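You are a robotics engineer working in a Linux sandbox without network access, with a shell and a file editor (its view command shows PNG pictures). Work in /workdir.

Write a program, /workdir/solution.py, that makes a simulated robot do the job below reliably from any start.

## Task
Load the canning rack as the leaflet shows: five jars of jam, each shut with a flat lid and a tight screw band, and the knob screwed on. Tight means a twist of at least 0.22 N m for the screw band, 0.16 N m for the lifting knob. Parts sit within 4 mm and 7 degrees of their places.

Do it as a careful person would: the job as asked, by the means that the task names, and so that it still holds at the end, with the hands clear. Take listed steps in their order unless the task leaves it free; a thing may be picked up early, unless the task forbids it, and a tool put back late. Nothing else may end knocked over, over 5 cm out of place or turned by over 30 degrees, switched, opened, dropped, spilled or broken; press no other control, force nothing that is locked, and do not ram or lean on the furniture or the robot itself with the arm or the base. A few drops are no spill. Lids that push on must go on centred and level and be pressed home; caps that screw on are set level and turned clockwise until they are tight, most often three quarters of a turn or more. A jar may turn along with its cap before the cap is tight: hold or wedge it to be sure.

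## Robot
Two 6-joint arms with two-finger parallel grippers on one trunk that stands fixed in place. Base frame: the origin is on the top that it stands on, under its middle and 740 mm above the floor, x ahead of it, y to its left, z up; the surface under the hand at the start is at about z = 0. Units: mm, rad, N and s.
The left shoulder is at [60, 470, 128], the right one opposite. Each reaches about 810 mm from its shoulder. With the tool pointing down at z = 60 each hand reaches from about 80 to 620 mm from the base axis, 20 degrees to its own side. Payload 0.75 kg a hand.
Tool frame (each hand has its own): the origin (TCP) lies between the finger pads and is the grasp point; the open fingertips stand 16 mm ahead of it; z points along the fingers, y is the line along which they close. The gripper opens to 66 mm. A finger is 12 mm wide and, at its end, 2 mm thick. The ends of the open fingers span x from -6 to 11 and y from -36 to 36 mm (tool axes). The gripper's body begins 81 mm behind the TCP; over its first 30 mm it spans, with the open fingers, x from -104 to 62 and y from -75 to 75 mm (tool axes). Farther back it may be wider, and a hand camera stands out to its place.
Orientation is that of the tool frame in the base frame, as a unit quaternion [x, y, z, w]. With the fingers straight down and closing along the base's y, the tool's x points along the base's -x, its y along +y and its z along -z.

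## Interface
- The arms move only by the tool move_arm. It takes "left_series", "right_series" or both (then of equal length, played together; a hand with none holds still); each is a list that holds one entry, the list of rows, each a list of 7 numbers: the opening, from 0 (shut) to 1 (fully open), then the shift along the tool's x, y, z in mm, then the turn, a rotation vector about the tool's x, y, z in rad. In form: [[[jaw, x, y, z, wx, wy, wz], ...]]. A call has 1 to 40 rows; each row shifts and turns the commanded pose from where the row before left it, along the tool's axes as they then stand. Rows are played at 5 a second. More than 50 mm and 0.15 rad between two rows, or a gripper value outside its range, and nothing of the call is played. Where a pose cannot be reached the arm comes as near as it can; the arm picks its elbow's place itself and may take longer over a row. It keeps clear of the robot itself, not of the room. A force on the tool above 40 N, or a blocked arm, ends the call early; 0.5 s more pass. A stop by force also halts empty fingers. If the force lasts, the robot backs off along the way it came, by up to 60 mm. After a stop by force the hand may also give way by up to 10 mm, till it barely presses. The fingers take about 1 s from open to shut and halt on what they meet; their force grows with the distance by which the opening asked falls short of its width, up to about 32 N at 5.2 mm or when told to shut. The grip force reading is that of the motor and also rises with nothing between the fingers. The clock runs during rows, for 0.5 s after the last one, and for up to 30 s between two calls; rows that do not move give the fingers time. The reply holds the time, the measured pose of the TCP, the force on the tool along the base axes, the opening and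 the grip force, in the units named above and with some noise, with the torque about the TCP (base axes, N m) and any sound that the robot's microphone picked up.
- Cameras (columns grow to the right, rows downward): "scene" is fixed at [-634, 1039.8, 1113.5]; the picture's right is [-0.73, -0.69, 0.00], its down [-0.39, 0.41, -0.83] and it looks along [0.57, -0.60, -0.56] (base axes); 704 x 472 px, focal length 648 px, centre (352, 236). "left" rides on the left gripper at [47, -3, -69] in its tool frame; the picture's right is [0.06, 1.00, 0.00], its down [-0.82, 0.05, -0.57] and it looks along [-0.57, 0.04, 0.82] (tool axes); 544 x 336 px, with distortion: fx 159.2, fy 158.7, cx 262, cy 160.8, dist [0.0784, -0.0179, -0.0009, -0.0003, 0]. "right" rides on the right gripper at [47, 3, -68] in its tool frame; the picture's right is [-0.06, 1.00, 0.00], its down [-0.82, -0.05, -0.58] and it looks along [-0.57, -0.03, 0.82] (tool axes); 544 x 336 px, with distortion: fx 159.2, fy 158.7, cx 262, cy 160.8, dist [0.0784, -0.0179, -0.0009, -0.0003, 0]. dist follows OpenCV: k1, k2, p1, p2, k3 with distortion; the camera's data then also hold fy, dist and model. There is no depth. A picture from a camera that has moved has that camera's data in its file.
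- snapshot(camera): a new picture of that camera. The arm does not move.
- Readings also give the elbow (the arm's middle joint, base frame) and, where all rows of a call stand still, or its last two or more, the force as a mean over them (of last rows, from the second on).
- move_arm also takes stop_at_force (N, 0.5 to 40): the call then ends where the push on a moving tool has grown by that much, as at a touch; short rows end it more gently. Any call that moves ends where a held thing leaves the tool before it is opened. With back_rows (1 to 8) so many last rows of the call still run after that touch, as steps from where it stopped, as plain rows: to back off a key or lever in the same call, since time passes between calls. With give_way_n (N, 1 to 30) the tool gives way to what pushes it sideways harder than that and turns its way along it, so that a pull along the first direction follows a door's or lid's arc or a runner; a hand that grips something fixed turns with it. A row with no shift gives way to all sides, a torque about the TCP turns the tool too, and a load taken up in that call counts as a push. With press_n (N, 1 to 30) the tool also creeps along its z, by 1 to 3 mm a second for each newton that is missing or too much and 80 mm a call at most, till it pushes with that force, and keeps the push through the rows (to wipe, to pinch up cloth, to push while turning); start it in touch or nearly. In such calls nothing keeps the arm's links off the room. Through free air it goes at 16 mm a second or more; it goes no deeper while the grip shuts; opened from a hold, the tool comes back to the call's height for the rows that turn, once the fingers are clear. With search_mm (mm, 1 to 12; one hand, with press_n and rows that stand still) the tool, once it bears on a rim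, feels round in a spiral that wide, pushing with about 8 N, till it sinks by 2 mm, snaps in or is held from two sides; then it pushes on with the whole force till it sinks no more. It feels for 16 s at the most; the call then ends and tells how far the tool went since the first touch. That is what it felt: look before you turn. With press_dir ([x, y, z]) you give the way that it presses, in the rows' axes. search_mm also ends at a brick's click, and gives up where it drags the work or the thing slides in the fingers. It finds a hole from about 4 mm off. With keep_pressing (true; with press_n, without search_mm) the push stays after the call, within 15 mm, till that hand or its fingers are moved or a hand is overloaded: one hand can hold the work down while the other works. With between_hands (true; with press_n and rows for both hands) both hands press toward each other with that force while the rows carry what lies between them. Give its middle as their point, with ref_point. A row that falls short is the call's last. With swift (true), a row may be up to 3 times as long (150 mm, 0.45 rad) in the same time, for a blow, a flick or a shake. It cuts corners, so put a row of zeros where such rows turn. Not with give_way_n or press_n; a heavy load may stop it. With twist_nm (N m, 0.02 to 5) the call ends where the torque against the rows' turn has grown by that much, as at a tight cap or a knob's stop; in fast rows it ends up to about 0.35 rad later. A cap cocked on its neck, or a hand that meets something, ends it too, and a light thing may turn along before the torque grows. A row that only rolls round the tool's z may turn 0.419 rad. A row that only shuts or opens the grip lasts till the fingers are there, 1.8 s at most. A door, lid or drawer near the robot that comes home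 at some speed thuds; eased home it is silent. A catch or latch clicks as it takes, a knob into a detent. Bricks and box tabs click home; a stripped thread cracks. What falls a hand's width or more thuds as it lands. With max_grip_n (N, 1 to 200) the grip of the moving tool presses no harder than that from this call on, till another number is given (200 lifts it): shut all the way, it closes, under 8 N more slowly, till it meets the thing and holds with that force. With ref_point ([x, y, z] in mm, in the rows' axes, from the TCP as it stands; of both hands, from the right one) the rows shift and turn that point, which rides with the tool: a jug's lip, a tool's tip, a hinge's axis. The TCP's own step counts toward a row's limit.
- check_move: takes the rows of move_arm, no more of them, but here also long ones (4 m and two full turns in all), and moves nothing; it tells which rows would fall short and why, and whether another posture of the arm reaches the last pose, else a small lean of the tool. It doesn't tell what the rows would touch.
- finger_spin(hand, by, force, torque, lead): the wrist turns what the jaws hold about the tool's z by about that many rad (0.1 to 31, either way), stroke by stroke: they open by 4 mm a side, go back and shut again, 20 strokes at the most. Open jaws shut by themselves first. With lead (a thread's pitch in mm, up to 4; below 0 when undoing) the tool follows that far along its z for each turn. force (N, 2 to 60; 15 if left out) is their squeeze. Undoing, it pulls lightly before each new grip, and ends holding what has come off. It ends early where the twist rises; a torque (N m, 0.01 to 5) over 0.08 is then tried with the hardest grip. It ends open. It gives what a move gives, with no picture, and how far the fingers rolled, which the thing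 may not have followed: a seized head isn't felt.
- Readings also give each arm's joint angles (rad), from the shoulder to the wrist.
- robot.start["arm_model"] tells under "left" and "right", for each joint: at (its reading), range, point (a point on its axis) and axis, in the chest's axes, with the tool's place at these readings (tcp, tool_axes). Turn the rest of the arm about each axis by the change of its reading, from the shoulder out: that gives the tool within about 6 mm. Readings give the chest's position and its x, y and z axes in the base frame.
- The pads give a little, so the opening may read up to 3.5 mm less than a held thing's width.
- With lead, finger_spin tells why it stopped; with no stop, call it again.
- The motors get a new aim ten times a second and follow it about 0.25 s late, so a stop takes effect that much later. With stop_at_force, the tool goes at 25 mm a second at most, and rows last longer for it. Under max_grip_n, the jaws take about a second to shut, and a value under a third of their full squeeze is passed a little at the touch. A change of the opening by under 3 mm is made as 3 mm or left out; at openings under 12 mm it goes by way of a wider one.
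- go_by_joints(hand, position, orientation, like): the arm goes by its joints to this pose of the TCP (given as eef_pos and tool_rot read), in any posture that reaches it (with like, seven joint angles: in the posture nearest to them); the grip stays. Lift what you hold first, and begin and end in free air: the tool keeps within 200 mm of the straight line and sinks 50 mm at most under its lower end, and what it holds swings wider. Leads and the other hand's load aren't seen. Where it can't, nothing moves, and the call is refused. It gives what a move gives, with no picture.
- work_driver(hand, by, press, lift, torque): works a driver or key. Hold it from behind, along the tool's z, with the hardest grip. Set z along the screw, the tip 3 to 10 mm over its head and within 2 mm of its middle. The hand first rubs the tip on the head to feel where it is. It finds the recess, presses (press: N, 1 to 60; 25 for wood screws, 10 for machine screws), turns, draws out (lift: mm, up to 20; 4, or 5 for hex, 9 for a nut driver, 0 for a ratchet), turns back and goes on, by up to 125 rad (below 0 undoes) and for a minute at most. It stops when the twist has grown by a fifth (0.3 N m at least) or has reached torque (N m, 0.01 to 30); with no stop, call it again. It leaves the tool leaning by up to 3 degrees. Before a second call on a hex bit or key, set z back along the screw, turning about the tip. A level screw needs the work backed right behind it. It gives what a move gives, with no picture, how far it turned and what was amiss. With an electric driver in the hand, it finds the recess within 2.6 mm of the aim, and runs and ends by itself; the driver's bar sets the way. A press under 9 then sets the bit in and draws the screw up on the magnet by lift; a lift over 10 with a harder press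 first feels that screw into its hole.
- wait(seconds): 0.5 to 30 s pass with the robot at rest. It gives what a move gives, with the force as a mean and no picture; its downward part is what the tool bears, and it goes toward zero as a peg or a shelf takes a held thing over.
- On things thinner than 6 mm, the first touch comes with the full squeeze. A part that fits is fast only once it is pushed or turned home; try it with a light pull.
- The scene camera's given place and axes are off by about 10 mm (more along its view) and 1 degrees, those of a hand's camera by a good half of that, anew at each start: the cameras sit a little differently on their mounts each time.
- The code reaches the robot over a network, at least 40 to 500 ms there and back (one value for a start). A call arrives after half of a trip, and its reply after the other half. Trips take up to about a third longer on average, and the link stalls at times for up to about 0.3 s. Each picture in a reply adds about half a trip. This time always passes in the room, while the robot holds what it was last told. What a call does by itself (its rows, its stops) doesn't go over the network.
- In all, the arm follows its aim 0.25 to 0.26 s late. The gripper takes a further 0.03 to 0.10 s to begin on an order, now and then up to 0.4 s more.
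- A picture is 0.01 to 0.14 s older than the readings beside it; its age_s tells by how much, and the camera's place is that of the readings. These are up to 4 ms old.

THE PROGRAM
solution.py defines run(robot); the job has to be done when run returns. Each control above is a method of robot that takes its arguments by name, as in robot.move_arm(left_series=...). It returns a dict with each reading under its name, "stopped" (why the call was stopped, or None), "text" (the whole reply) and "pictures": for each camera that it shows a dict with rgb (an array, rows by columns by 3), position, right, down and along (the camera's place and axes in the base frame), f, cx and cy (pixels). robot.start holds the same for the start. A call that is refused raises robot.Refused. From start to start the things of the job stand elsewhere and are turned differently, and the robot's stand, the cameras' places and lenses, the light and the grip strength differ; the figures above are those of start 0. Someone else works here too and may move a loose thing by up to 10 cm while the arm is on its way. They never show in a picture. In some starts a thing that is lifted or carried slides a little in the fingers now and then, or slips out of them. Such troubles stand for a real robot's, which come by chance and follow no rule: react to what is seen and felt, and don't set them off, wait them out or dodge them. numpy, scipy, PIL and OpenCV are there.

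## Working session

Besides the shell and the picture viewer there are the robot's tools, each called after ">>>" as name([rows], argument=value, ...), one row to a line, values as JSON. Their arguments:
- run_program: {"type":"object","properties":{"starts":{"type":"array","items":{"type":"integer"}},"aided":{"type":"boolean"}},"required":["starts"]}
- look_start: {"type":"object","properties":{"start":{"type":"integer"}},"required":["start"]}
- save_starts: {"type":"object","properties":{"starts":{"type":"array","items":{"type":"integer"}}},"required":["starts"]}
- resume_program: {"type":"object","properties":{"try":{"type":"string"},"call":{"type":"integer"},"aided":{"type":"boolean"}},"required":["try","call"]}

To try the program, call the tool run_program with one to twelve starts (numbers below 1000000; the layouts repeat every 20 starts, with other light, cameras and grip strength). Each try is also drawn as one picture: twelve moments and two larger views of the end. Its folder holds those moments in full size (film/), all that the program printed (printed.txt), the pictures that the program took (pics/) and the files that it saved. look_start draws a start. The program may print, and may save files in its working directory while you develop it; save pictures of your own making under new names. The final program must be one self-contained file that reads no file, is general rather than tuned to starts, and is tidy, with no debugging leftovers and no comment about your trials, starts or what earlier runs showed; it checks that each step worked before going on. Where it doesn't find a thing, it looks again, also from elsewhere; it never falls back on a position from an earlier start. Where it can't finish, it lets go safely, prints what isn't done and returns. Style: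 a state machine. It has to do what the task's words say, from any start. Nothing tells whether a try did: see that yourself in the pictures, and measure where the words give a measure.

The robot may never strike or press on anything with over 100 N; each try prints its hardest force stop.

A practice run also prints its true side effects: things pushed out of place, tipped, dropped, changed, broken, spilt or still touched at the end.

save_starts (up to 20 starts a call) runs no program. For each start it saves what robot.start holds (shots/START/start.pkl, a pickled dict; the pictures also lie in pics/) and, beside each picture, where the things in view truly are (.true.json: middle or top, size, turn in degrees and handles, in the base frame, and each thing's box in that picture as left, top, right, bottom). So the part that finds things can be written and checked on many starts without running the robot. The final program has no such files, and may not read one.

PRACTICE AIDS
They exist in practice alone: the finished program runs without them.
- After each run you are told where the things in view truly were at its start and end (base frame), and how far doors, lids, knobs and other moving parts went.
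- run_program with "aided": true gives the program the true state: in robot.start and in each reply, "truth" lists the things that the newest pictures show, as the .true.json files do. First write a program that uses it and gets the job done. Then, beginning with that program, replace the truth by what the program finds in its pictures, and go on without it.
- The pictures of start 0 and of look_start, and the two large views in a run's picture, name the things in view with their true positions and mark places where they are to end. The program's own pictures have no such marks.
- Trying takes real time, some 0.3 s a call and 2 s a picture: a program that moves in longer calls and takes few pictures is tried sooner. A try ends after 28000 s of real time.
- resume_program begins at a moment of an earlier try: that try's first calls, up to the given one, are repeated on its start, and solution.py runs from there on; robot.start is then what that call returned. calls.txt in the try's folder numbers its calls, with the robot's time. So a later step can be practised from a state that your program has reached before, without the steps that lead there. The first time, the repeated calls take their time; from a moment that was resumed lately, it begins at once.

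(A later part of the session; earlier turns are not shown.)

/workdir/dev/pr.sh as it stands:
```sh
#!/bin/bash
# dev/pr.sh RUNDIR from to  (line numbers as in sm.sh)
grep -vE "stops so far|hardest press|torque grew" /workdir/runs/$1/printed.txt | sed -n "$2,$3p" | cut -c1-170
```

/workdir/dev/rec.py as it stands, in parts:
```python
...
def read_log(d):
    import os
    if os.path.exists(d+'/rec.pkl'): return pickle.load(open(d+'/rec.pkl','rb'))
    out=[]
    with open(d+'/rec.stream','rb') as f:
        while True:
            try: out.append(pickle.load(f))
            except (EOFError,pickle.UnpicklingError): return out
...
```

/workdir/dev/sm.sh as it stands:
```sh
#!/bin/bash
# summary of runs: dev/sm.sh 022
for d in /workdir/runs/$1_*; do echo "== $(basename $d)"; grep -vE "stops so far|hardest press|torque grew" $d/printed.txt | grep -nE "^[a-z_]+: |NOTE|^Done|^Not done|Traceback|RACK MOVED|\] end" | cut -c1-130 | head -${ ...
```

```bash
cd /workdir && cat dev/p2_arm.py dev/p5_hand.py
```

```text
# ---------------------------------------------------------------- the arms

JOINTS = [0, 1, 3, 4, 5, 6]
FULL_OPENING = 66.0
WEIGHTS = np.array([1, 1, 1, 200, 200, 200.0])
TRUST = np.array([0.004, 0.004, 0.004, 0.55, 0.55, 0.55])  # of the tool's readings, against those of the joints
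STIFFNESS = np.array([43, 265, 227, 10.4, 37, 10.4])  # of the joints, N m per rad
FINE = [1, 3, 4]  # the shoulder, and the two joints that swing the fingers
ELBOW_ROOM = 45.0  # how far out beside its shoulder an elbow may go; there may be a wall


class Arm:
    """One arm. Poses are true ones: the joint readings plus offsets that the pictures give."""

    def __init__(self, robot, side):
        self.robot, self.side = robot, side
        model = robot.start["arm_model"][side]
        chest = np.array(robot.start["chest position"])
        self.rest = np.array(model["at"])[JOINTS]
        self.limits = np.array(model["range"])[JOINTS]
        self.pivots = np.array(model["point"])[JOINTS] + chest
        self.axes = unit(np.array(model["axis"])[JOINTS])
        self.tool = frame(rot(rotvec(np.array(model["tool_axes"]).T)), np.array(model["tcp"]) + chest)
        self.shoulder = self.pivots[1]
        self.roll_sign = np.sign(self.axes[5] @ self.tool[:3, 2])
        self.offsets = np.zeros(6)
        self.jaw = 1.0
        self.read(robot.start)
        self.aim = self.q + self.lag(self.q).mean(0)

    # ---- kinematics

    def forward(self, q):
        """The tool's pose and Jacobian at these joint angles."""
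        turn, shift = np.eye(3), np.zeros(3)
        axes, pivots = np.empty((6, 3)), np.empty((6, 3))
        for j in range(6):
            axes[j], pivots[j] = turn @ self.axes[j], turn @ self.pivots[j] + shift
            turn = turn @ rot(self.axes[j] * (q[j] - self.rest[j]))
            shift = pivots[j] - turn @ self.pivots[j]
        pose = frame(turn, shift) @ self.tool
        return pose, np.vstack([np.cross(axes, pose[:3, 3] - pivots).T, axes.T])

    def solve(self, pose, q):
        """The joint angles near q that give the pose, or None."""
        q = np.array(q, float)
        for _ in range(30):
            now, jacobian = self.forward(q)
            error = difference(pose, now) * WEIGHTS
            if np.linalg.norm(error) < 0.01:
                return q
            jacobian = jacobian * WEIGHTS[:, None]
            step = np.linalg.solve(jacobian.T @ jacobian + 4 * np.eye(6), jacobian.T @ error)
            q += step * min(1.0, 0.4 / (np.abs(step).max() + 1e-9))
        return None

    def wrist(self, pose):
        """The wrist's place, from the shoulder."""
        return pose[:3, 3] - 200 * pose[:3, 2] - self.shoulder

    def elbow_out(self, q):
        """How far the elbow stands out beside the shoulder, where it leans back."""
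        elbow = rot(self.axes[0] * (q[0] - self.rest[0])) @ rot(self.axes[1] * (q[1] - self.rest[1])) @ (self.pivots[2] - self.shoulder)
        return elbow[1] * np.sign(self.shoulder[1]) if elbow[0] < 0 else 0.0

    def allows(self, q, margin):
        return q is not None and bool((np.abs(q - self.offsets - self.limits.mean(1)) < np.ptp(self.limits, axis=1) / 2 - margin).all())

    def posture(self, pose, bend=1):
        """The elbow-up joint angles for a pose, with the wrist bent down (1) or up (-1); None if out of easy reach."""
        wrist = self.wrist(pose)
        if np.linalg.norm(wrist) > 590 or np.hypot(*wrist[:2]) < 135:
            return None
        q = self.rest * [0, 1, 1, 0, 1, 0]
        q[0] = self.axes[0, 2] * wrap(heading_of(wrist) - heading_of(self.wrist(self.forward(q)[0])))
        q = self.solve(frame(hand_axes(heading_of(wrist)), self.shoulder + wrist - 200 * UP), q)
        if q is None or self.elbow_out(q) > ELBOW_ROOM:
            return None
        hanging, jacobian = self.forward(q)
        forearm = jacobian[3:, 3]
        was, now = unit(np.cross(forearm, hanging[:3, 2])), bend * unit(np.cross(forearm, pose[:3, 2]))
        q[3] += np.arctan2(np.cross(was, now) @ forearm, was @ now)
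        q[4] = bend * angle(forearm, pose[:3, 2])
        q[5] = wrap(q[5] + self.roll_sign * difference(pose, self.forward(q)[0])[3:] @ pose[:3, 2])
        q = self.solve(pose, q)
        return q if self.allows(q, 0.08) else None

    def inched(self, q, point, place):
        """The joint angles that take a point of the tool to the place by the fine joints alone."""
        q = np.array(q)
        for _ in range(4):
            pose, jacobian = self.forward(q)
            slopes = jacobian[:3] + np.cross(jacobian[3:].T, pose[:3, :3] @ point).T
            q[FINE] += np.linalg.solve(slopes[:, FINE], place - apply(pose, point))
        return q

    def lag(self, q):
        """How far each joint's aim lies from the joint while it moves up (row 0) or down (row 1)."""
        far = np.hypot(*self.wrist(self.forward(q)[0])[:2]) - 238
        return 1e-3 * np.array([[2.3, -0.7 - 0.018 * far, -1.0, 3.3, 4.3, 2.5],
                                [-2.3, -14.0 - 0.081 * far, -16.0, -3.3, -3.5, -2.5]])

    # ---- readings

    def read(self, reply):
        self.reply = reply
        q = np.array(reply[self.side + "_joint angles"])[JOINTS]
        told = frame(Rotation.from_quat(reply[self.side + "_tool_rot"]).as_matrix(), reply[self.side + "_eef_pos"])
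        pose, jacobian = self.forward(q)
        weighted = jacobian.T * TRUST ** 2
        self.q = q + np.linalg.solve(weighted @ jacobian + np.eye(6), weighted @ difference(told, pose))
        self.width = float(reply[self.side + "_width"])
        self.twist = float(-told[:3, 2] @ reply[self.side + "_moment"])

    @property
    def pose(self):
        return self.forward(self.q + self.offsets)[0]

    # ---- rows

    def still(self, count):
        return [[self.jaw, 0, 0, 0, 0, 0, 0]] * count

    def steer(self, aim):
        """The rows that take the joints' aim there."""
        start, rows = self.forward(self.aim)[0], []
        gap = difference(self.forward(aim)[0], start)
        count = int(max(1, np.ceil(np.linalg.norm(gap[:3]) / 49), np.ceil(np.linalg.norm(gap[3:]) / 0.148)))
        for i in range(count):
            leg = inv(nudged(start, gap * i / count)) @ nudged(start, gap * (i + 1) / count)
            rows.append([self.jaw, *leg[:3, 3], *rotvec(leg[:3, :3])])
        self.aim = aim
        return rows

    def roll(self, by, step=0.4):
        """The rows that turn the last joint alone, clockwise for the hand."""
        count = int(max(1, np.ceil(abs(by) / step)))
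        self.aim = self.aim + [0, 0, 0, 0, 0, self.roll_sign * by]
        return [[self.jaw, 0, 0, 0, 0, 0, by / count]] * count

    def bear(self, weight):
        """The rows that make the tool, where it stands, press down with this force; 0 eases it."""
        yields = -self.forward(self.q + self.offsets)[1][2] * weight / 1000 / STIFFNESS
        up, down = self.lag(self.q)
        return self.steer(self.q + yields + (up + down) / 2 + np.clip(yields / 0.004, -1, 1) * (up - down) / 2)

    def play(self, rows, **options):
        """Plays the rows; tells whether the arm went all the way."""
        for first in range(0, len(rows), 40):
            series = [[[float(v) for v in row] for row in rows[first:first + 40]]]
            self.read(self.robot.move_arm(**{self.side + "_series": series}, **options))
            stopped = self.reply["stopped"] or "out of reach" in self.reply["text"]
            if stopped:
                break
        if stopped or np.abs(self.aim - self.q).max() > 0.13:
            up, down = self.q + self.lag(self.q)
            self.aim = np.clip(self.q, down, up)
            return False
        return True

    def set_jaw(self, width, **options):
        self.jaw = float(np.clip(width / FULL_OPENING, 0, 1))
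        self.play(self.still(3), **options)

    # ---- moves

    def track(self, poses, step):
        """Joint readings, one set a row, along straight lines through the poses."""
        q, here, track = self.q + self.offsets, self.pose, []
        room = max(ELBOW_ROOM + 6, self.elbow_out(q) + 1)
        for pose, stride in zip(poses, np.broadcast_to(step, len(poses))):
            gap = difference(pose, here)
            count = int(max(1, np.ceil(np.linalg.norm(gap[:3]) / stride), np.ceil(np.linalg.norm(gap[3:]) / 0.12)))
            for i in range(1, count + 1):
                q = self.solve(nudged(here, gap * i / count), q)
                if not self.allows(q, 0) or self.elbow_out(q) > room:
                    raise Trouble(f"the {self.side} arm can't reach {np.round(pose[:3, 3])}")
                track.append(q - self.offsets)
            here = pose
        return track

    def follow(self, track, free=True, settle=2):
        """Through these joint readings, aiming each joint ahead by its sag and friction.

        In free air, what the joints then lag by corrects the aim, and a move that ends early is trouble.
        """
        rows, start, q, way = [], self.q, self.q, np.zeros(6)
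        for goal in track:
            moves = np.abs(goal - q) > 5e-4
            way, q = np.where(moves, np.sign(goal - q), way), np.where(moves, goal, q)
            up, down = q + self.lag(q)
            rows += self.steer(np.where(way > 0, up, np.where(way < 0, down, np.clip(self.aim, down, up))))
        if not self.play(rows + self.still(settle)) and free:
            raise Trouble(f"the {self.side} arm stopped on its way: {self.reply['stopped'] or 'it fell short'}")
        if free and settle:
            up, down = self.q + self.lag(self.q)
            slid = (way != 0) & ((np.abs(self.q - start) > 8e-4) | ((q - self.q) * way > 0))
            self.aim = np.where(slid, self.aim + 0.85 * (np.where(way > 0, up, down) - self.aim), self.aim)

    def move(self, *poses, step=30.0, free=True, settle=2):
        """Along straight lines through the poses."""
        self.follow(self.track(poses, step), free, settle)

    def inch(self, point, place, free=True):
        """Takes a point of the tool a short way down to the place. No big joint turns round, so friction spoils little."""
        start = apply(self.pose, point)
        shares = np.linspace(0, 1, int(np.linalg.norm(place - start) / 5) + 2)[1:]
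        self.follow([self.inched(self.q + self.offsets, point, start + t * (place - start)) - self.offsets for t in shares], free)

    def travel(self, pose, step=45.0):
        """To a far pose in free air, by an even change of the joints at an even height."""
        goal = self.posture(pose)
        if goal is None:
            raise Trouble(f"the {self.side} arm can't reach {np.round(pose[:3, 3])}")
        start, low, high = self.q + self.offsets, self.pose[2, 3], pose[2, 3]
        way = [self.forward(start + (goal - start) * t)[0] for t in np.linspace(0, 1, 9)[1:]]
        for t, stop in zip(np.linspace(0, 1, 9)[1:], way):
            stop[2, 3] = low + (high - low) * t
        gaps = [difference(b, a) for a, b in zip([self.pose] + way, way)]
        size = max(max(np.linalg.norm(g[:3]) / step, np.linalg.norm(g[3:]) / 0.12) for g in gaps)
        self.move(*(way if size > 0.6 else way[1::2] if size > 0.25 else way[-1:]), step=step)

    def swing_to(self, q):
        """By the joints to another posture, in free air."""
        if q is None:
            raise Trouble(f"the {self.side} arm has no posture for its next place")
        aim = q - self.offsets + self.lag(q).mean(0)
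        pose = self.forward(aim)[0]
        self.read(self.robot.go_by_joints(hand=self.side, position=pose[:3, 3].tolist(), like=np.insert(aim, 2, 0).tolist(),
                                          orientation=Rotation.from_matrix(pose[:3, :3]).as_quat().tolist()))
        self.aim = aim
        if np.abs(aim - self.q).max() > 0.13:
            self.aim = self.q
            raise Trouble(f"the {self.side} arm didn't get into its posture")

    def settle_at(self, pose, within=0.7, step=15.0):
        """Moves to the pose and takes out what is left of the error."""
        for _ in range(3):
            self.move(pose, step=step)
            if np.linalg.norm(difference(pose, self.pose) * [1, 1, 0.6, 60, 60, 30]) < within:
                break

# ---------------------------------------------------------------- a hand with its camera

TALLEST = 100.0
OFFSET_SPREAD = np.radians([1.3, 0.5, 0.5, 3.0, 2.2, 2.5])


def box(*spans):
    return np.stack(np.meshgrid(*[np.linspace(a, b, int(np.ceil((b - a) / 12)) + 1) for a, b in spans]), -1).reshape(-1, 3)


def gripper_points(width):
    """Points of the gripper in the tool frame: fingers, rail, bracket, camera and wrist."""
    fingers = [(x, side * (width / 2 + y), 16 - h) for h in range(0, 97, 6) for side in (1, -1)
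               for x in np.linspace(max(-2.3 - 0.365 * h, -28), min(7.5 + 0.2 * h, 20), 3 + h // 16)
               for y in (0.1 * h, min(2 + 0.44 * h, 34))]
    return np.vstack([fingers, box((-28, 22), (-75, 75), (-108, -81)), box((-106, -20), (-25, 25), (-140, -94)),
                      box((30, 62), (-16, 16), (-88, -57)), box((-28, 28), (-35, 35), (-230, -108))])


class Hand(Arm):
    """An arm with its camera, and the pose in the tool frame of what it holds."""

    def __init__(self, robot, side):
        super().__init__(robot, side)
        self.nominal = inv(self.tool) @ camera_pose(robot.start["pictures"][side])
        self.mount = self.nominal
        self.kind = self.held = self.sureness = None

    def look(self):
        return View(self.robot.snapshot(camera=self.side)["pictures"][self.side], self.pose, self.mount, self.width)

    def bearing(self, point):
        return heading_of(point - self.shoulder)

    def within_reach(self, pose):
        """The pose, with the fingers leant from or toward the shoulder as far as the reach needs; or None."""
        axis = np.cross(level(self.bearing(pose[:3, 3])), UP)
        for lean in (0, 0.06, -0.06, 0.12, -0.12, 0.2, -0.2, 0.3, -0.3, 0.4, -0.4, 0.5, -0.5, 0.65):
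            leant = nudged(pose, np.r_[0, 0, 0, lean * axis])
            if self.posture(leant) is not None:
                return leant
        return None

    def above(self, pose, height):
        """The pose at this height, within reach."""
        high = self.within_reach(raised(pose, height - pose[2, 3]))
        if high is None:
            raise Trouble(f"the {self.side} arm can't get above {np.round(pose[:3, 3])}")
        return high

    def rise(self, height):
        if self.pose[2, 3] < height - 12:
            self.move(self.above(self.pose, height), settle=0)

    def fly(self, pose, height):
        """Up to the height, across, and down to the pose if that is lower."""
        self.rise(height)
        self.travel(self.above(pose, max(height, pose[2, 3])))
        if pose[2, 3] < height - 1:
            self.move(pose)

    def line_up(self, pose, point, height, axis=UP):
        """Brings the tool over the pose, so that one of its points stands this far up the axis from its place."""
        place = apply(pose, point)
        goal = self.solve(pose, self.q + self.offsets)
        if goal is None:
            raise Trouble(f"the {self.side} arm can't reach {np.round(place)}")
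        start = self.forward(self.inched(goal, point, place + (height + 10) * axis))[0]
        self.move(start, step=20, settle=3)
        if apart(self.pose, start) > 3:
            self.move(start)
        for more in (4.5, 2.5, 1.2, 0):
            off = apply(self.pose, point) - place
            if off @ axis < height - 0.5 or (more < 4 and np.linalg.norm(np.cross(off, axis)) < 0.45):
                break
            self.inch(point, place + min(height + more, off @ axis - 0.8) * axis)
            print('      inch', apply(self.pose, point) - place - (height + more) * axis)  #dbg

    def lower(self, pose, point, entry, beyond):
        """Down to a pose whose last stretch is a fit, and a little beyond, pressing lightly; gives the height that is left."""
        self.line_up(pose, point, entry + 2.5)
        place = apply(pose, point)
        for height in np.linspace(entry, -beyond, int(np.clip((entry + beyond) / 3.4, 1, 3)) + 1)[1:]:
            self.inch(point, place + height * UP, free=False)
            left = apply(self.pose, point) - place
            print('      down', '%.1f' % height, left, self.reply[self.side + '_contact_force'])  #dbg
            if left[2] > height + 2.2:
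                break
        return left[2]

    def grip(self, width, force=200):
        """Shuts the fingers on a thing of this width."""
        self.set_jaw(0, max_grip_n=force)
        if not -6 < self.width - width < 3:
            raise Trouble(f"the {self.side} fingers shut to {self.width:.0f} mm on a thing of {width:.0f} mm")

    def wring(self, twist, step):
        """Twists what the fingers grip, step by step, until it bears this torque about the upright; tells whether it does.

        Where the fingers slip before that, several readings of three quarters of it will do.
        """
        shares = []
        for _ in range(12):
            if not self.play(self.roll(step, step / 2 + 1e-6)):
                break
            about_upright = self.reply[self.side + "_moment"][2]
            print('      twist %.2f %.2f' % (self.twist, about_upright))  #dbg
            shares.append(min(self.twist, about_upright / 0.75) / twist)
            if shares[-1] > 1 or self.twist > 1.5 * twist:
                return True
        return sum(share > 0.75 for share in shares) >= 3

    def take(self, kind, thing, force):
        """Shuts the fingers on the thing at this pose."""
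        self.grip(kind.width, force)
        self.kind, self.held, self.sureness = kind, inv(self.pose) @ thing, 0.6
        self.held[1, 3] = 0

    def let_go(self):
        """Eases the arm and opens the fingers."""
        rows = self.bear(0) + self.still(1)
        self.jaw, self.kind = 1.0, None
        self.play(rows + self.still(3))

    def holds(self):
        return self.kind is not None and 0.45 * self.kind.width < self.width < self.kind.width + 5

    @property
    def carry_height(self):
        """The tool's height at which what it holds clears all that stands on the table."""
        return TALLEST + max(30.0, apply(self.held, -self.kind.height * UP)[2] + 18)

    def check_hold(self, view):
        """Measures how the thing sits in the fingers and leaves it out of the view; tells whether it shows clearly."""
        if not self.holds():
            raise Trouble(f"the {self.kind.name} slipped out of the fingers")
        own = copy(view)
        own.tool = np.eye(4)
        down = -self.held[:3, 2] * min(1.0, self.kind.height / 40)
        held, quality = fit_thing(self.kind, [own], self.held, [1.5, 0.5, 1.5, 0.015, 0.06])
        if quality < 0.75:
            fits = [fit_thing(self.kind, [own], shifted(self.held, slide * down), [4, 0.5, 4, 0.03, 0.2]) for slide in (0, 8, 16)]
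            better = max(fits, key=lambda f: f[1])
            held, quality = better if better[1] > quality + 0.1 else (held, quality)
        print('    held', held[:3, 3].round(1), held[:3, 2], '%.2f' % quality, 'was', self.held[:3, 3].round(1), self.held[:3, 2], self.width)  #dbg
        slid = np.linalg.norm(difference(held, self.held) * [1, 1, 0.7, 25, 25, 0]) > 2.5
        if quality > (0.6 if slid else self.sureness):
            self.held, self.sureness = held, quality
        view.hide(view.tool @ self.held, self.kind.width / 2 + 2, self.kind.height)
        return quality > 0.55


def find_offsets(hands, sightings):
    """Sets the arms' joint offsets from (hand, joint readings, rack in the tool frame) of a rack at rest.

    Gives the rack's pose and the hands of the sightings that agree with it.
    """
    roughs = [hand.forward(q)[0] @ seen for hand, q, seen in sightings]
    rough = min(roughs, key=lambda r: sum(angle(r[:3, 0], other[:3, 0]) for other in roughs))
    start = frame(rot(UP * heading_of(rough[:3, 0])), rough[:3, 3] * [1, 1, 0])

    def rack(x):
        return nudged(start, np.r_[x[12:14], 0, 0, 0, x[14]])

    def misfit(x):
        offsets = dict(zip(hands, x[:12].reshape(2, 6)))
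        return np.concatenate([difference(hand.forward(q + offsets[hand])[0] @ seen, rack(x)) * [1, 1, 1, 250, 250, 250]
                               for hand, q, seen in sightings])

    x = np.zeros(15)
    for scale in (20, 3, 0.5):
        x = fit(misfit, x, np.r_[OFFSET_SPREAD, OFFSET_SPREAD, 60, 60, 0.3], scale)
    for hand, offsets in zip(hands, x[:12].reshape(2, 6)):
        hand.offsets = offsets
    print("    misfit", np.abs(misfit(x)).reshape(-1, 6).max(1))  #dbg
    return rack(x), [s[0] for s, errors in zip(sightings, misfit(x).reshape(-1, 6)) if np.abs(errors).max() < 3.5]
```

```bash
cd /workdir && cp -r dev dev_old9 2>/dev/null; rm -rf dev_old9; mkdir -p dev/old9 && cp dev/p*.py dev/old9/; echo "-- 128"; dev/pr.sh 024_start128 470 530
```

```text
-- 128
      twist 0.32 0.27
      twist 0.43 0.30
      twist 0.66 0.42
[770] plan band 2 t=1298
[771] find knob  t=1301
    guess [ 457.89 -381.07   26.  ] [0. 0. 1.] 0.0 2.2200695771538714
    guess [ 458.   -380.65   26.  ] [0. 0. 1.] 0.0 2.2210258434367383
find: no loose knob is to be seen within reach
    TROUBLE
[793] recover knob  t=1362
[795] plan knob  t=1366
[795] find knob  t=1366
    guess [ 452.36 -380.14   26.  ] [0. 0. 1.] 0.0 2.225331611877802
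    guess [ 457.73 -380.39   26.  ] [0. 0. 1.] 0.0 2.2217932944518166
[803] examine_knob knob  t=1395
    knob [ 452.45 -378.94   31.32] [0. 0. 1.] 0.74 3
[809] pick knob  t=1415
    near [ 452.5 -378.1   30. ] [-0.01 -0.01  1.  ] 0.96 1.00 0.0
      inch [-1.76  0.21 -0.02]
      inch [ 0.57 -0.35 -1.16]
      inch [-1.36  0.31  0.03]
      inch [ 0.58 -0.75 -0.87]
    at [-0.39  0.8  -0.44] [-0.   -0.01  0.01]
    held [ 1.4 -0.1 -0.8] [-0.   -0.01 -1.  ] 1.00 was [ 2.1  0.  -0. ] [ 0.01 -0.01 -1.  ] 30.1
[820] place knob  t=1434
    held [ 2.  -0.5 -1.7] [-0.01 -0.02 -1.  ] 0.70 was [ 1.4 -0.1 -0.8] [-0.   -0.01 -1.  ] 30.1
    rack 47 80 [ 0.81 -1.11  1.02  0.01  0.    0.03]
      inch [-1.48 -0.22  0.21]
      inch [0.96 0.14 0.5 ]
      inch [-0.57 -1.45 -1.07]
      inch [-1.4  -0.02 -0.4 ]
      down -2.0 [-0.7   1.66  2.21] [-4.6, -11.5, 6.1]
    thread -2.8742114203143387 [ 3.53 -2.74 -2.52] -0.026552327952217607 30.4
[833] plan knob  t=1461
[833] screw_knob knob  t=1461
    rack 44 60 [ 1.2  -0.86  0.77  0.    0.    0.03]
    stroke True 30.4 -0.04 2.549705479780891 [-0.28 -0.69 -0.67] None
    stroke True 29.8 0.04 2.545242313309867 [ 0.02  0.14 -0.83] None
    stroke True 30.4 0.04 2.5499074412400873 [-0.97 -1.09 -0.77] None
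    stroke True 30.7 0.02 2.5389997974304923 [-1.2   1.65 -0.89] None
    stroke True 30.4 0.04 2.542754336317228 [ 0.73 -2.56 -0.78] None
    stroke True 30.4 0.04 2.537927207265003 [-0.4  -0.56 -0.44] None
    NOTE 874 stopped in row 11 (right hand): the held thing left the tool; the commanded pose is now the measured one
    stroke False 0.0 0.01 1.4887864356755942 [-16.99   6.72   0.35] stopped in row 11 (right hand): the held thing left the tool; the commanded pose is now the measured o
screw_knob: the right fingers shut to 0 mm on a thing of 32 mm
    TROUBLE
[875] recover knob  t=1572
[879] plan knob  t=1579
[879] screw_knob knob  t=1579
    rack 0 67 [0. 0. 0. 0. 0. 0.]
    rack 6 75 [-0.3   0.92 -2.5   0.    0.    0.  ]
    rack 3 75 [-0.99  1.06 -0.94  0.   -0.    0.  ]
screw_knob: the rack doesn't show
    TROUBLE
[885] recover knob  t=1593
[887] plan knob  t=1596
[887] screw_knob knob  t=1596
    rack 0 77 [0. 0. 0. 0. 0. 0.]
    rack 0 78 [0. 0. 0. 0. 0. 0.]
    rack 0 74 [0. 0. 0. 0. 0. 0.]
screw_knob: the rack doesn't show
```

```bash
cd /workdir && cat dev/harness.py dev/exp.py dev/replay.py dev/pics.py dev/rec.py; cat dev/head.txt
```

```text
"""dev only: runs a Job with checkpoints; resumes from a checkpoint"""
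import sys,pickle,traceback,time,os,json; sys.path.insert(0,'/workdir/dev')
import core
from core import *
from rec import Recorder
np.set_printoptions(precision=2,suppress=True,linewidth=200)
KINDS={k.name:k for k in (JAR,LID,BAND,KNOB)}
class P(pickle.Pickler):
    def persistent_id(s,o):
        if isinstance(o,Recorder): return 'robot'
        if isinstance(o,Kind): return o.name
def save(job,state,robot):
    os.makedirs('ck',exist_ok=True); P(open('ck/%03d.pkl'%robot.n,'wb')).dump((job,state.__name__ if state else None))
def load(path,robot):
    class U(pickle.Unpickler):
        def persistent_load(s,i): return robot if i=='robot' else KINDS[i]
    job,name=U(open(path,'rb')).load()
    if robot is not None: robot.n=int(os.path.basename(path)[:-4])
    return job,name
def loop(job,state,robot,stop=None):
    try:
        while state:
            save(job,state,robot); print('[%d] %s'%(robot.n,state.__name__),job.kind.name if job.kind else '',job.slots.index(job.slot) if job.slot in job.slots else '','t=%.0f'%max(h.reply['time'] for h in job.hands.values()),flush=True)
            if stop and stop(job,state): break
            robot.tag=state.__name__
            state=job.step(state)
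        save(job,state,robot); print('[%d] end'%robot.n,[s.stage for s in job.slots],job.post.stage)
    except Exception: traceback.print_exc(file=sys.stdout)
    finally: robot.save()
from harness import *
def tr(robot,near):
    s=''; y={}
    for t in sorted(robot.truth or [],key=lambda t:t['name']):
        m=np.array(t['centre'])
        if (np.linalg.norm(m[:2]-near[:2])<25 or 'rack' in t['name']) and 'lid' not in t['name']: s+=' %s %s y%d t%d'%(t['name'][-4:],m.astype(int),t['yaw'],t['tilt']); y[t['name'][-3:]]=t['yaw']
    return s+(' rel %d'%((y['jar']-y['and'])%360) if 'jar' in y and 'and' in y else '')
def end(robot):
    robot.save(); print('\n'*3+' '*2000)
from exp import *
from rec import read_log
from sheet import sheet
import glob
def views(d,pred):
    """calibrated views of a run: (n, tag, View)"""
    d='/workdir/runs/'+d; job,_=load(sorted(glob.glob(d+'/ck/*.pkl'),key=lambda f:int(f.split('/')[-1][:-4]))[-1],None); out=[]
    for name,k,r in read_log(d)[1:]:
        if name=='snapshot':
            if pred(k):
                h=job.hands[k['camera']]; v=View(r['pictures'][h.side],h.pose,h.mount,h.width); v.raw=r['pictures'][h.side]['rgb']; v.n=k['n']; v.tag=k['tag']; v.truth=r.get('truth'); v.side=h.side; out.append(v)
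        elif 'time' in r:
            for h in job.hands.values(): h.read(r)
    return job,out
def crop(v,centre,half,zoom,lines=(),gamma=.8,image=None):
    c=np.round(v.project(np.array(centre,float))).astype(int); M=np.array([[zoom,0,zoom*(half-c[0])+zoom/2-.5],[0,zoom,zoom*(half-c[1])+zoom/2-.5]],float)
    src=(255*(v.raw/255.)**gamma).astype('u1') if image is None else np.dstack([(255*image).astype('u1')]*3)
    im=cv2.warpAffine(src,M,(int(2*half*zoom),)*2,flags=cv2.INTER_CUBIC)
    for k,uv in enumerate(lines):
        for p in (uv@M[:,:2].T+M[:,2]).round().astype(int): cv2.circle(im,tuple(int(t) for t in p),1,[(0,255,0),(0,255,255),(255,255,0),(255,0,255),(80,80,255),(255,255,255)][k%6],-1)
    return im
"""pics.py dir from to [cols] [scale]: sheet of the snapshots"""
import sys; sys.path.insert(0,'/workdir/dev')
from rec import *; from sheet import sheet
d=sys.argv[1]; R=[tuple(map(int,r.split('-'))) for r in sys.argv[2].split(',')]; ims=[];lab=[]
for n,k,r in read_log('/workdir/runs/'+d)[1:]:
    if n=='snapshot' and any(a<=k['n']<=b for a,b in R): ims.append(r['pictures'][k['camera']]['rgb']); lab.append('%d %s'%(k['n'],k['tag']))
sheet(ims,'/workdir/v/a.png',int(sys.argv[3]) if len(sys.argv)>3 else 3,float(sys.argv[4]) if len(sys.argv)>4 else 1.0,labels=lab)
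import pickle, zlib, numpy as np
class Recorder:
    """wraps the robot; logs calls to rec.stream, one pickle each"""
    def __init__(s,robot,keep_truth=True):
        s._r=robot; s.start=robot.start; s.Refused=robot.Refused; s.tag=None; s.truth=robot.start.get('truth'); s.n=0
        s.f=open('rec.stream','wb'); pickle.dump(('start',{},robot.start),s.f)
    def __getattr__(s,name):
        f=getattr(s._r,name)
        def g(**k):
            r=f(**k); s.n+=1; pickle.dump((name,dict(k,tag=s.tag,n=s.n),r),s.f); s.f.flush()
            for l in r.get('text','').splitlines():
                if not l.startswith(('left','right','chest','time','taken','stops so far','hardest press')): print('    NOTE',s.n,l[:150])
            if r.get('truth') is not None: s.truth=r['truth']
            return r
        return g
    def save(s): s.f.flush()
def read_log(d):
    import os
    if os.path.exists(d+'/rec.pkl'): return pickle.load(open(d+'/rec.pkl','rb'))
    out=[]
    with open(d+'/rec.stream','rb') as f:
        while True:
            try: out.append(pickle.load(f))
            except (EOFError,pickle.UnpicklingError): return out
def shots(path):
    """[(tag, side, picture, last move reply, truth)]"""
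    log=pickle.load(open(path,'rb')); last=log[0][2]; out=[]
    for n,k,r in log[1:]:
        if n=='snapshot': out.append((k['tag'],k['camera'],r['pictures'][k['camera']],last,r.get('truth')))
        elif 'time' in r: last=r
    return log[0][2],out
"""Loads the canning rack: five jars, a flat lid and a tight screw band on each, and the lifting knob.

The hand cameras first give their own places on the hands and the errors of the joint readings. The right
hand then carries the empty rack to where both arms reach it. Each thing is found, measured from close by,
taken, measured again in the fingers, set in and checked by a picture. One hand holds each jar while the
other twists its band tight. Job is the state machine; a step that did not work is undone and tried anew.
"""
```

```bash
cd /workdir && python3 dev/pics.py 024_start128 820-840,879-883 3 0.9; ls runs/024_start128 runs/024_start128/film
```

```text
runs/024_start128:
calls.txt
ck
film
film.png
pics
printed.txt
rec.stream
solution.py

runs/024_start128/film:
00_0s.png
01_54s.png
02_104s.png
03_163s.png
04_259s.png
05_408s.png
06_560s.png
07_729s.png
08_903s.png
09_1112s.png
10_1374s.png
11_1664s.png
```

View /workdir/v/a.png

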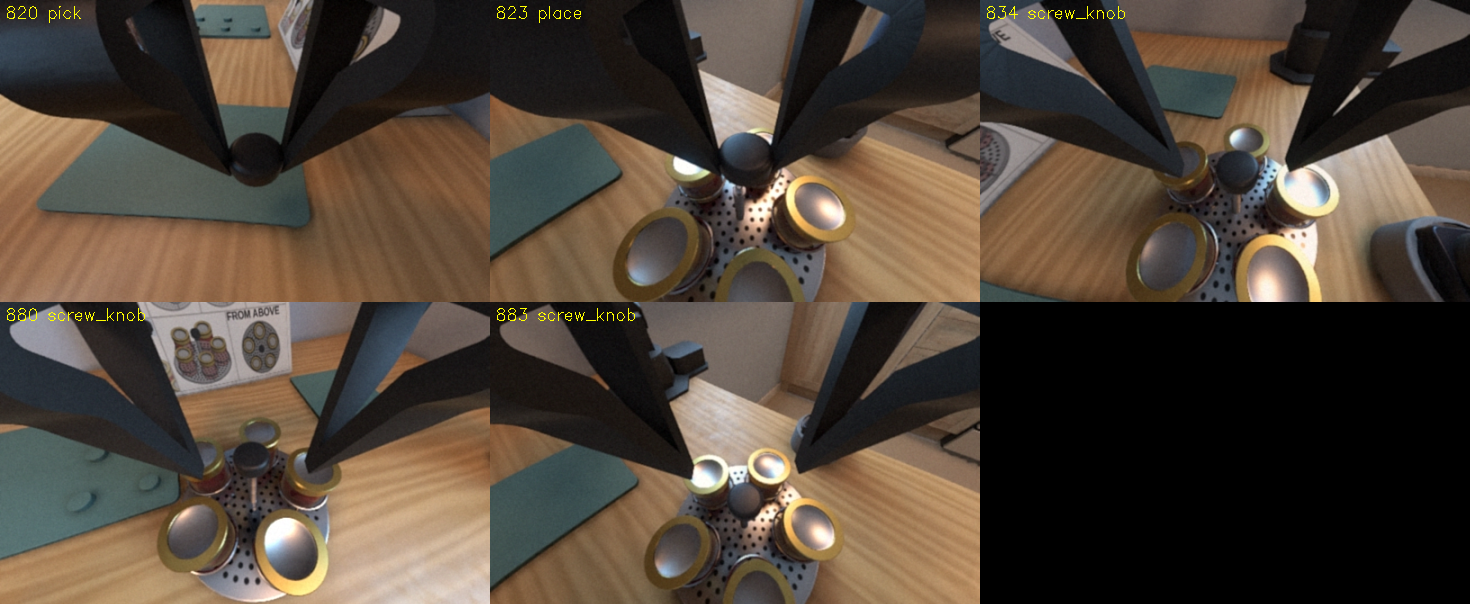

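```bash
cd /workdir && cat > /tmp/a.py <<'E'
import sys; sys.path.insert(0,'/workdir/dev')
from rec import *
np.set_printoptions(precision=2,suppress=True,linewidth=200)
for n,k,r in read_log('/workdir/runs/024_start128')[1:]:
    if 858<=k['n']<=876 and 'time' in r:
        s=k.get('right_series')
        print(k['n'],n,len(s[0]) if s else '',{a:b for a,b in k.items() if a not in('right_series','left_series','tag','n')},'t%.1f'%r['time'],r['right_eef_pos'],r['right_contact_force'],r['right_moment'],r['right_width'],r['right_finger_force'],'q5 %.2f'%r['right_joint angles'][6],r['stopped'])
        if k['n']==874: print(r['text'][:1500])
E
python3 /tmp/a.py; tail -30 runs/024_start128/printed.txt | cut -c1-200 | grep -v '^ *\.*$' | tail -12
```

```text
858 move_arm 13 {} t1530.5 [206.3, -36.4, 123.4] [-0.4, 0.0, -0.6] [0.08, -0.09, 0.0] 65.7 0.0 q5 -2.64 None
859 move_arm 3 {} t1531.9 [206.4, -40.3, 121.9] [5.2, 14.0, 0.6] [-0.27, 0.2, 0.02] 65.7 0.1 q5 -2.64 None
860 move_arm 3 {'max_grip_n': 16} t1534.7 [206.0, -40.2, 122.0] [3.2, 7.6, 0.6] [-0.04, 0.26, 0.04] 30.4 15.8 q5 -2.64 None
861 move_arm 13 {'twist_nm': 0.13} t1538.0 [206.6, -42.7, 121.2] [2.6, 4.7, -1.1] [0.08, 0.14, 0.04] 30.4 16.6 q5 2.54 None
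862 move_arm 5 {} t1540.2 [206.9, -41.6, 121.4] [-0.6, -2.9, -2.6] [0.27, -0.17, -0.01] 65.4 0.0 q5 2.55 None
863 move_arm 13 {} t1543.7 [207.1, -41.0, 123.6] [0.4, 0.7, 1.0] [-0.25, 0.16, -0.01] 65.4 0.1 q5 -2.63 None
864 move_arm 3 {} t1545.0 [207.6, -36.8, 122.9] [-3.8, -9.7, -0.5] [-0.3, 0.08, 0.01] 65.4 0.1 q5 -2.64 None
865 move_arm 3 {} t1546.4 [208.8, -39.5, 121.6] [5.6, 14.4, -0.8] [0.18, -0.02, -0.06] 65.4 0.0 q5 -2.64 None
866 move_arm 3 {} t1547.8 [205.1, -39.4, 123.0] [3.8, 11.9, -1.0] [0.25, -0.22, -0.02] 65.4 0.0 q5 -2.65 None
867 move_arm 3 {'max_grip_n': 16} t1550.5 [206.2, -42.0, 123.5] [5.1, 9.0, 1.1] [-0.29, 0.19, -0.01] 30.4 15.5 q5 -2.65 None
868 move_arm 13 {'twist_nm': 0.13} t1555.9 [205.6, -42.6, 123.2] [3.4, 7.0, -1.3] [-0.27, 0.33, 0.07] 30.4 15.4 q5 2.54 None
869 move_arm 5 {} t1558.1 [205.5, -42.9, 123.3] [-1.0, -1.5, -3.3] [0.27, -0.15, -0.03] 66.0 0.0 q5 2.54 None
870 move_arm 13 {} t1561.4 [206.8, -42.9, 123.3] [3.2, 7.8, 0.8] [-0.31, 0.2, 0.02] 66.0 0.1 q5 -2.64 None
871 move_arm 3 {} t1562.8 [209.3, -40.6, 123.7] [-3.8, -10.7, 0.0] [-0.29, 0.16, -0.03] 66.0 0.1 q5 -2.65 None
872 move_arm 3 {} t1564.2 [207.6, -38.8, 122.9] [-3.8, -11.9, -3.1] [0.28, -0.19, -0.01] 66.0 0.1 q5 -2.65 None
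873 move_arm 3 {'max_grip_n': 16} t1567.1 [209.5, -39.6, 123.2] [-0.3, -5.0, 0.3] [0.05, -0.16, 0.02] 30.4 15.7 q5 -2.64 None
874 move_arm 13 {'twist_nm': 0.13} t1571.1 [192.7, -32.9, 123.7] [0.6, 1.1, 2.1] [-0.31, 0.09, 0.04] 0.0 0.0 q5 1.49 stopped in row 11 (right hand): the held thing left the tool; the commanded pose is now the measured one
time: 1571.1
left_eef_pos: [287.0, 370.9, 216.2]
left_tool_rot: [-0.017, 1.0, 0.004, -0.003]
left_contact_force: [0.5, -0.1, 0.0]
left_moment: [-0.02, 0.0, -0.04]
left_width: 65.7
left_finger_force: 0.1
left_joint angles: [0.414, -0.361, 0.0, 1.977, -0.003, 1.534, 0.449]
left_elbow: [14.0, 489.9, 429.9]
right_eef_pos: [192.7, -32.9, 123.7]
right_tool_rot: [0.137, 0.989, 0.008, -0.047]
right_contact_force: [0.6, 1.1, 2.1]
right_moment: [-0.31, 0.09, 0.04]
right_width: 0.0
right_finger_force: 0.0
right_joint angles: [1.234, 0.37, 0.0, 1.415, 0.098, 1.361, 1.489]
right_elbow: [113.9, -315.1, 386.1]
right joints allow a turn about the tool's z of: [1.571, -4.538]
chest position: [-0.1, -0.1, 128.0]
chest axes: [[1.0, 0.0, 0.0], [0.0, 1.0, 0.0], [0.0, 0.0, 1.0]]
stopped in row 11 (right hand): the held thing left the tool; the commanded pose is now the measured one
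875 move_arm 3 {'max_grip_n': 200} t1572.5 [192.7, -32.8, 123.6] [1.1, 1.2, 1.5] [-0.32, 0.11, 0.05] 0.0 0.0 q5 1.49 None
876 move_arm  {} t1573.5 [192.7, -32.8, 123.6] [1.0, 0.5, 1.3] [-0.3, 0.06, 0.03] 0.0 0.2 q5 1.49 None
[922] plan knob  t=1643
[922] screw_knob knob  t=1643
    rack 0 77 [0. 0. 0. 0. 0. 0.]
    rack 0 74 [0. 0. 0. 0. 0. 0.]
    rack 0 74 [0. 0. 0. 0. 0. 0.]
screw_knob: the rack doesn't show
    TROUBLE
[927] recover knob  t=1650
[929] plan knob  t=1653
[929] give_up knob  t=1653
Not done: the knob isn't screwed tight.
[932] end [5, 5, 5, 5, 5] 3
```

```bash
cd /workdir && cat dev/p3_view.py
```

```text
# ---------------------------------------------------------------- pictures

# A finger's outline in the tool frame, with y counted from the inner face: far edge, tip, near edge.
FINGER = np.array([[[-2.28, 0, 15.85], [-26.96, 6.89, -52.07]],
                   [[-2.28, 0, 15.85], [7.48, 0, 15.87]],
                   [[7.48, 1.78, 15.87], [17.83, 24.64, -35.95]]])


def blur(image, sigma):
    return cv2.GaussianBlur(image, (0, 0), sigma)


def sample(image, uv):
    """The image's values at pixel places."""
    flat = np.asarray(uv, np.float32).reshape(-1, 2)
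    padded = np.resize(flat, (-(-max(len(flat), 1) // 256), 256, 2))
    values = cv2.remap(image, padded, None, cv2.INTER_LINEAR, borderMode=cv2.BORDER_REPLICATE)
    return values.reshape(-1, *image.shape[2:])[:len(flat)].reshape(uv.shape[:-1] + image.shape[2:])


def fit(residual, x, spread, scale=0.5, rounds=4):
    """Robust Gauss-Newton for residuals in pixels; x is drawn toward 0 with the given spread."""
    x, spread = np.array(x, float), np.asarray(spread, float)
    for _ in range(rounds):
        r = residual(x)
        slopes = np.stack([(residual(x + e * 1e-3) - r) * 1e3 for e in np.diag(spread)], 1)
        weighted = slopes.T / (scale ** 2 + r ** 2)
        x -= spread * np.linalg.solve(weighted @ slopes + np.eye(len(x)), weighted @ r + x / spread)
    return x


def steepest(profiles, steps, reach):
    """Where each profile (sampled every half pixel) rises most within reach, and by how much."""
    rise = profiles[:, 4:] - profiles[:, :-4]
    places = steps[2:-2]
    best = np.where(np.abs(places) <= reach, rise * (1 - 0.3 * (places / reach) ** 2), -np.inf).argmax(1)
    near = np.clip(best[:, None] + np.arange(-3, 4), 0, len(places) - 1)
    weights = np.maximum(np.take_along_axis(rise, near, 1), 0) ** 3 + 1e-12
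    return (weights * places[near]).sum(1) / weights.sum(1), rise[np.arange(len(rise)), best]


def across(uv, normals, reach):
    """Pixel places along each normal, and their distances."""
    steps = np.arange(-np.ceil(reach) - 2.5, np.ceil(reach) + 2.6, 0.5)
    return uv[:, None] + steps[:, None] * normals[:, None], steps


def camera_pose(picture):
    axes = np.array([picture["right"], picture["down"], picture["along"]]).T
    return frame(rot(rotvec(axes)), picture["position"])


class View:
    """A picture of a hand's camera, with the tool's pose and the camera's place on the tool."""

    def __init__(self, picture, tool, mount, width):
        self.rgb = blur(picture["rgb"].astype(np.float32), 0.5)
        self.grey = self.rgb.mean(2)
        self.size = np.array(self.grey.shape[::-1])
        self.focal = np.array([picture["f"], picture.get("fy", picture["f"])])
        self.centre = np.array([picture["cx"], picture["cy"]]) - 0.5
        self.dist = picture.get("dist", np.zeros(5))
        self.tool, self.mount, self.width = tool, mount, width
        self.free = self.beside_fingers()

    @property
    def pose(self):
        return self.tool @ self.mount

    @property
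    def eye(self):
        return self.pose[:3, 3]

    @cached_property
    def hues(self):
        """How much redder and how much bluer than green each pixel is."""
        red, green, blue = np.log(blur(self.rgb, 0.7) + 3).transpose(2, 0, 1)
        return red - green, blue - green

    @cached_property
    def colours(self):
        """For each colour of the job, 1 at the pixels that have it."""
        red, blue = self.hues
        wood = (red > 0.0) & (red < 0.6) & (blue < -0.14) & (red + blue > -0.25)
        teal = (red < -0.13) & (red + blue < -0.1) & (blue > -0.16)
        light = self.grey / np.percentile(self.grey[self.free > 0], 40)
        jam = (red > 0.3) & (red + blue > 0.27)
        masks = {"jam": jam, "glossy jam": jam | ((light > 1.2) & (red > 0.15) & (red + blue > 0.09)),
                 "steel": (red + blue > -0.07) & (red < 0.22) & (blue > -0.14) & (self.grey > 50),
                 "gold": (blue < -0.16) & (red + blue < -0.16),
                 "black": (light < 0.58) & (red + blue > -0.1) & (red < 0.3),
                 "wood": wood, "table": wood | teal}
        return {name: blur(mask.astype(np.float32), 0.7) for name, mask in masks.items()}

    def pixels(self, local):
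        """Pixel places of points in the camera's frame."""
        k1, k2, p1, p2 = self.dist[:4]
        depth = np.maximum(local[..., 2], 1.0)
        x, y = local[..., 0] / depth, local[..., 1] / depth
        r2 = np.minimum(x * x + y * y, 3.6)
        gain = 1 + r2 * (k1 + r2 * k2)
        return np.stack([x * gain + 2 * p1 * x * y + p2 * (r2 + 2 * x * x),
                         y * gain + p1 * (r2 + 2 * y * y) + 2 * p2 * x * y], -1) * self.focal + self.centre

    def project(self, points, pose=None):
        """Pixel places of points in the base frame, or in the frame of the given pose."""
        return self.pixels(apply(inv(self.pose) if pose is None else inv(self.pose) @ pose, points))

    def rays(self, uv):
        local = np.concatenate([(uv - self.centre) / self.focal, np.ones(uv.shape[:-1] + (1,))], -1)
        for _ in range(8):
            local[..., :2] += 0.9 * (uv - self.pixels(local)) / self.focal
        return unit(local @ self.pose[:3, :3].T)

    def on_plane(self, uv, height, pose=np.eye(4)):
        """Where the pixels' rays meet the plane at this height, in the frame of the pose."""
        eye, rays = apply(inv(pose), self.eye), self.rays(uv) @ pose[:3, :3]
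        return eye + rays * ((height - eye[2]) / np.minimum(rays[..., 2:], -1e-3))

    def beside_fingers(self):
        """1 for the pixels that show neither the fingers nor the picture's border."""
        free = np.zeros(self.grey.shape, np.uint8)
        free[3:-3, 3:-3] = 1
        shares = np.linspace(0, 1.15, 12)[:, None]
        far, _, near = FINGER[:, :1] + shares * (FINGER[:, 1:] - FINGER[:, :1])
        for side in (1, -1):
            outline = (np.vstack([far[::-1], FINGER[1, 1:], near]) + [0, self.width / 2, 0]) * [1, side, 1]
            uv = self.project(outline, self.tool)
            edge = self.centre[0] + side * 900
            uv = np.vstack([uv, [[edge, uv[-1, 1] - 25], [edge, 900], [uv[0, 0], 900]]])
            cv2.fillPoly(free, [uv.round().astype(np.int32)], 0)
        return cv2.erode(free, np.ones((5, 5), np.uint8)).astype(np.float32)

    def hide(self, pose, radius, height):
        """Leaves out the pixels that a round thing with its top at this pose covers."""
        circle = radius * np.array([level(a) for a in np.linspace(0, 2 * np.pi, 24)])
        uv = self.project(np.vstack([circle, circle - height * UP]), pose)
        cv2.fillConvexPoly(self.free, cv2.convexHull(uv.round().astype(np.int32)), 0.0)

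    def shows(self, uv):
        return sample(self.free, uv) > 0.9

    def plan(self, image, low, high, height, cell, pose=None):
        """The image as seen from above on a level plane: values, visibility and the cells' places."""
        x, y = np.meshgrid(np.arange(low[0], high[0], cell), np.arange(low[1], high[1], cell), indexing="ij")
        points = np.stack([x, y, np.full(x.shape, float(height))], -1)
        uv = self.project(points, pose)
        return sample(image, uv), self.shows(uv), points


def find_mount(views, nominal):
    """The camera's true place on the tool, from the outlines of the fingers; None if they don't fit."""
    shares = [np.linspace(0.08, 0.92, 24), np.linspace(0.25, 0.75, 4), np.linspace(0.08, 0.85, 24)]
    line = np.vstack([a + t[:, None] * (b - a) for (a, b), t in zip(FINGER, shares)])
    ahead = np.vstack([np.tile(unit(b - a), (len(t), 1)) for (a, b), t in zip(FINGER, shares)])
    outward = np.r_[np.full(24, -1.0), np.ones(28)]
    spread = np.array([6, 6, 10, 0.01, 0.01, 0.01])

    def mount(x):
        return nominal @ frame(rot(x[3:]), x[:3])

    def outline(view, x):
        points = np.stack([line, line + ahead]) + [0, view.width / 2, 0]
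        uv, beyond = view.pixels(apply(inv(mount(x)), np.concatenate([points, points * [1, -1, 1]], 1)))
        return uv, unit(beyond - uv)[:, ::-1] * [1, -1] * np.r_[outward, -outward][:, None]

    def contrast(x, gap):
        total = 0.0
        for view, soft in zip(views, softened):
            uv, normals = outline(view, x)
            total += np.clip(sample(soft, uv + gap * normals) - sample(soft, uv - gap * normals), -0.3, 0.6).mean()
        return total

    def misfit(x):
        return np.concatenate([((outline(view, x)[0] - uv) * normals).sum(1)[ok] for view, uv, normals, ok in edges])

    softened = [np.log(blur(view.grey, 1.5) + 5) for view in views]
    draws, x = np.random.default_rng(0), np.zeros(6)
    for count, width, gap in ((500, 0.85, 8), (300, 0.3, 5), (200, 0.1, 3)):
        x = max([x, *(x + draws.normal(size=(count, 6)) * spread * width)], key=lambda v: contrast(v, gap))
    for reach in (8, 5, 3, 2.5):
        edges = []
        for view in views:
            uv, normals = outline(view, x)
            places, steps = across(uv, normals, reach)
            profiles = sample(view.grey, places)
            rough = steepest(np.log(profiles + 10), steps, reach)[0]
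            uv = uv + rough[:, None] * normals
            places, steps = across(uv, normals, 1.5)
            offsets, rise = steepest(sample(view.grey, places), steps, 1.5)
            inside = ((uv > 3) & (uv < view.size - 4)).all(1)
            edges.append((view, uv + offsets[:, None] * normals, normals, inside & (rise > 8)))
        x = fit(misfit, x, spread, 0.4)
    return mount(x) if (np.abs(misfit(x)) < 0.6).sum() > 50 * len(views) else None


# ---------------------------------------------------------------- the rack

PLATE_RADIUS, PLATE_TOP, HOLE_PITCH = 101.0, 6.0, 12.0
HOLES = np.array([HOLE_PITCH * (k + 4 / 3) * level(2 * np.pi * i / count) + PLATE_TOP * UP
                  for k, count in enumerate((8, 14, 20, 27, 33, 39, 46)) for i in range(count)])
HOLE_TREE = cKDTree(HOLES)
LOOKALIKE = 0.955  # a turn of the plate after which its outer holes lie nearly as before


def dark_spots(view, low, high, pose=None):
    """Pixel places of the hole-sized dark spots at the height of the rack's plate."""
    shade, seen, points = view.plan(np.log(view.grey + 5), low, high, PLATE_TOP, 0.75, pose)
    spots = blur(shade, 4.0) - blur(shade, 1.7)
    i, j = np.nonzero(((spots == ndimage.maximum_filter(spots, 9)) & (spots > 0.09) & seen)[2:-2, 2:-2])
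    i, j = i + 2, j + 2
    top, before, after = spots[i, j], np.stack([spots[i - 1, j], spots[i, j - 1]]), np.stack([spots[i + 1, j], spots[i, j + 1]])
    places = points[i, j]
    places[:, :2] += (0.375 * (after - before) / (2 * top - after - before + 1e-9)).T
    return view.project(places, pose)


def match_holes(view, uv, rack, spread, gates=(3.5, 2.0, 1.2)):
    """Fits the rack's pose to the dark spots; gives it and the number of holes that match."""
    x = np.zeros(6)
    for gate in gates:
        gaps, which = HOLE_TREE.query(view.on_plane(uv, PLATE_TOP, nudged(rack, x)))
        near = gaps < gate
        if near.sum() < 8:
            return rack, 0
        x = fit(lambda v: (view.project(HOLES[which[near]], nudged(rack, v)) - uv[near]).ravel(), x, spread, gate / 4, 3)
    rack = nudged(rack, x)
    return rack, int((HOLE_TREE.query(view.on_plane(uv, PLATE_TOP, rack))[0] < 0.9).sum())


def search_rack(view, low, high):
    """The rack's pose from the pattern of its holes, looked for in a stretch of the top; or None."""
    uv = dark_spots(view, np.subtract(low, PLATE_RADIUS), np.add(high, PLATE_RADIUS))
    red, green, blue = sample(blur(view.rgb, 3), uv).T
    uv = uv[(red < 1.35 * blue) & (green < 1.25 * red)]
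    if len(uv) < 40:
        return None
    spots = view.on_plane(uv, PLATE_TOP)[:, :2]
    tree = cKDTree(spots)
    regular = (np.abs(tree.query(spots, 5)[0][:, 1:] - 13) < 4.5).sum(1) >= 3
    if regular.sum() < 25:
        return None
    middle = spots[regular][np.argmax(cKDTree(spots[regular]).query_ball_point(spots[regular], 70, return_length=True))]
    for _ in range(4):
        middle = spots[regular & (np.linalg.norm(spots - middle, axis=1) < 110)].mean(0)
    near = np.linalg.norm(spots - middle, axis=1) < 135
    uv, spots = uv[near], spots[near]
    centres = middle + np.stack(np.meshgrid(*[np.arange(-50, 50.1, 1.25)] * 2), -1).reshape(-1, 2)
    rounds = np.linalg.norm(spots - centres[:, None], axis=2) / HOLE_PITCH
    scales = np.arange(0.92, 1.081, 0.02)
    scores = np.array([(np.cos(2 * np.pi * (rounds * s - 4 / 3)) * (rounds * s < 7.9)).sum(1) for s in scales])
    scores[scores < ndimage.maximum_filter(scores.reshape(-1, 81, 81), 3).reshape(scores.shape)] = 0
    spread = np.array([15, 15, 15, 0.06, 0.06, 0.06])
    best, most = None, 39
    for s, c in zip(*np.unravel_index(np.argsort(-scores, axis=None)[:4], scores.shape)):
        start = frame(origin=view.eye + scales[s] * (np.r_[centres[c], 0] - view.eye))

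        def off_circle(x):
            radii = np.hypot(*view.on_plane(uv, PLATE_TOP, nudged(start, x))[:, :2].T) / HOLE_PITCH - 4 / 3
            return HOLE_PITCH * (radii - np.clip(np.round(radii), 0, 6))

        rack = nudged(start, fit(off_circle, np.zeros(6), spread, 1.0, 6))
        places = view.on_plane(uv, PLATE_TOP, rack)
        turns = [rot(UP * a) for a in np.radians(np.arange(0, 360, 0.75))]
        turn = max(turns, key=lambda t: np.exp(-HOLE_TREE.query(places @ t)[0] ** 2 / 4).sum())
        rack, count = match_holes(view, uv, rack @ frame(turn), spread)
        if count > most:
            best, most = rack, count
        if count > 0.7 * len(uv):
            break
    if best is None:
        return None
    return max((track_rack(view, best @ frame(rot(UP * LOOKALIKE * k))) for k in (0, 1, -1, 2, -2)), key=lambda f: f[1])[0]


def track_rack(view, rack, spread=(6, 6, 6, 0.03, 0.03, 0.03)):
    """The rack's pose near a known one, and the number of holes that bear it out."""
    uv = dark_spots(view, (-102, -102), (102, 102), rack)
    return match_holes(view, uv, rack, spread)
```

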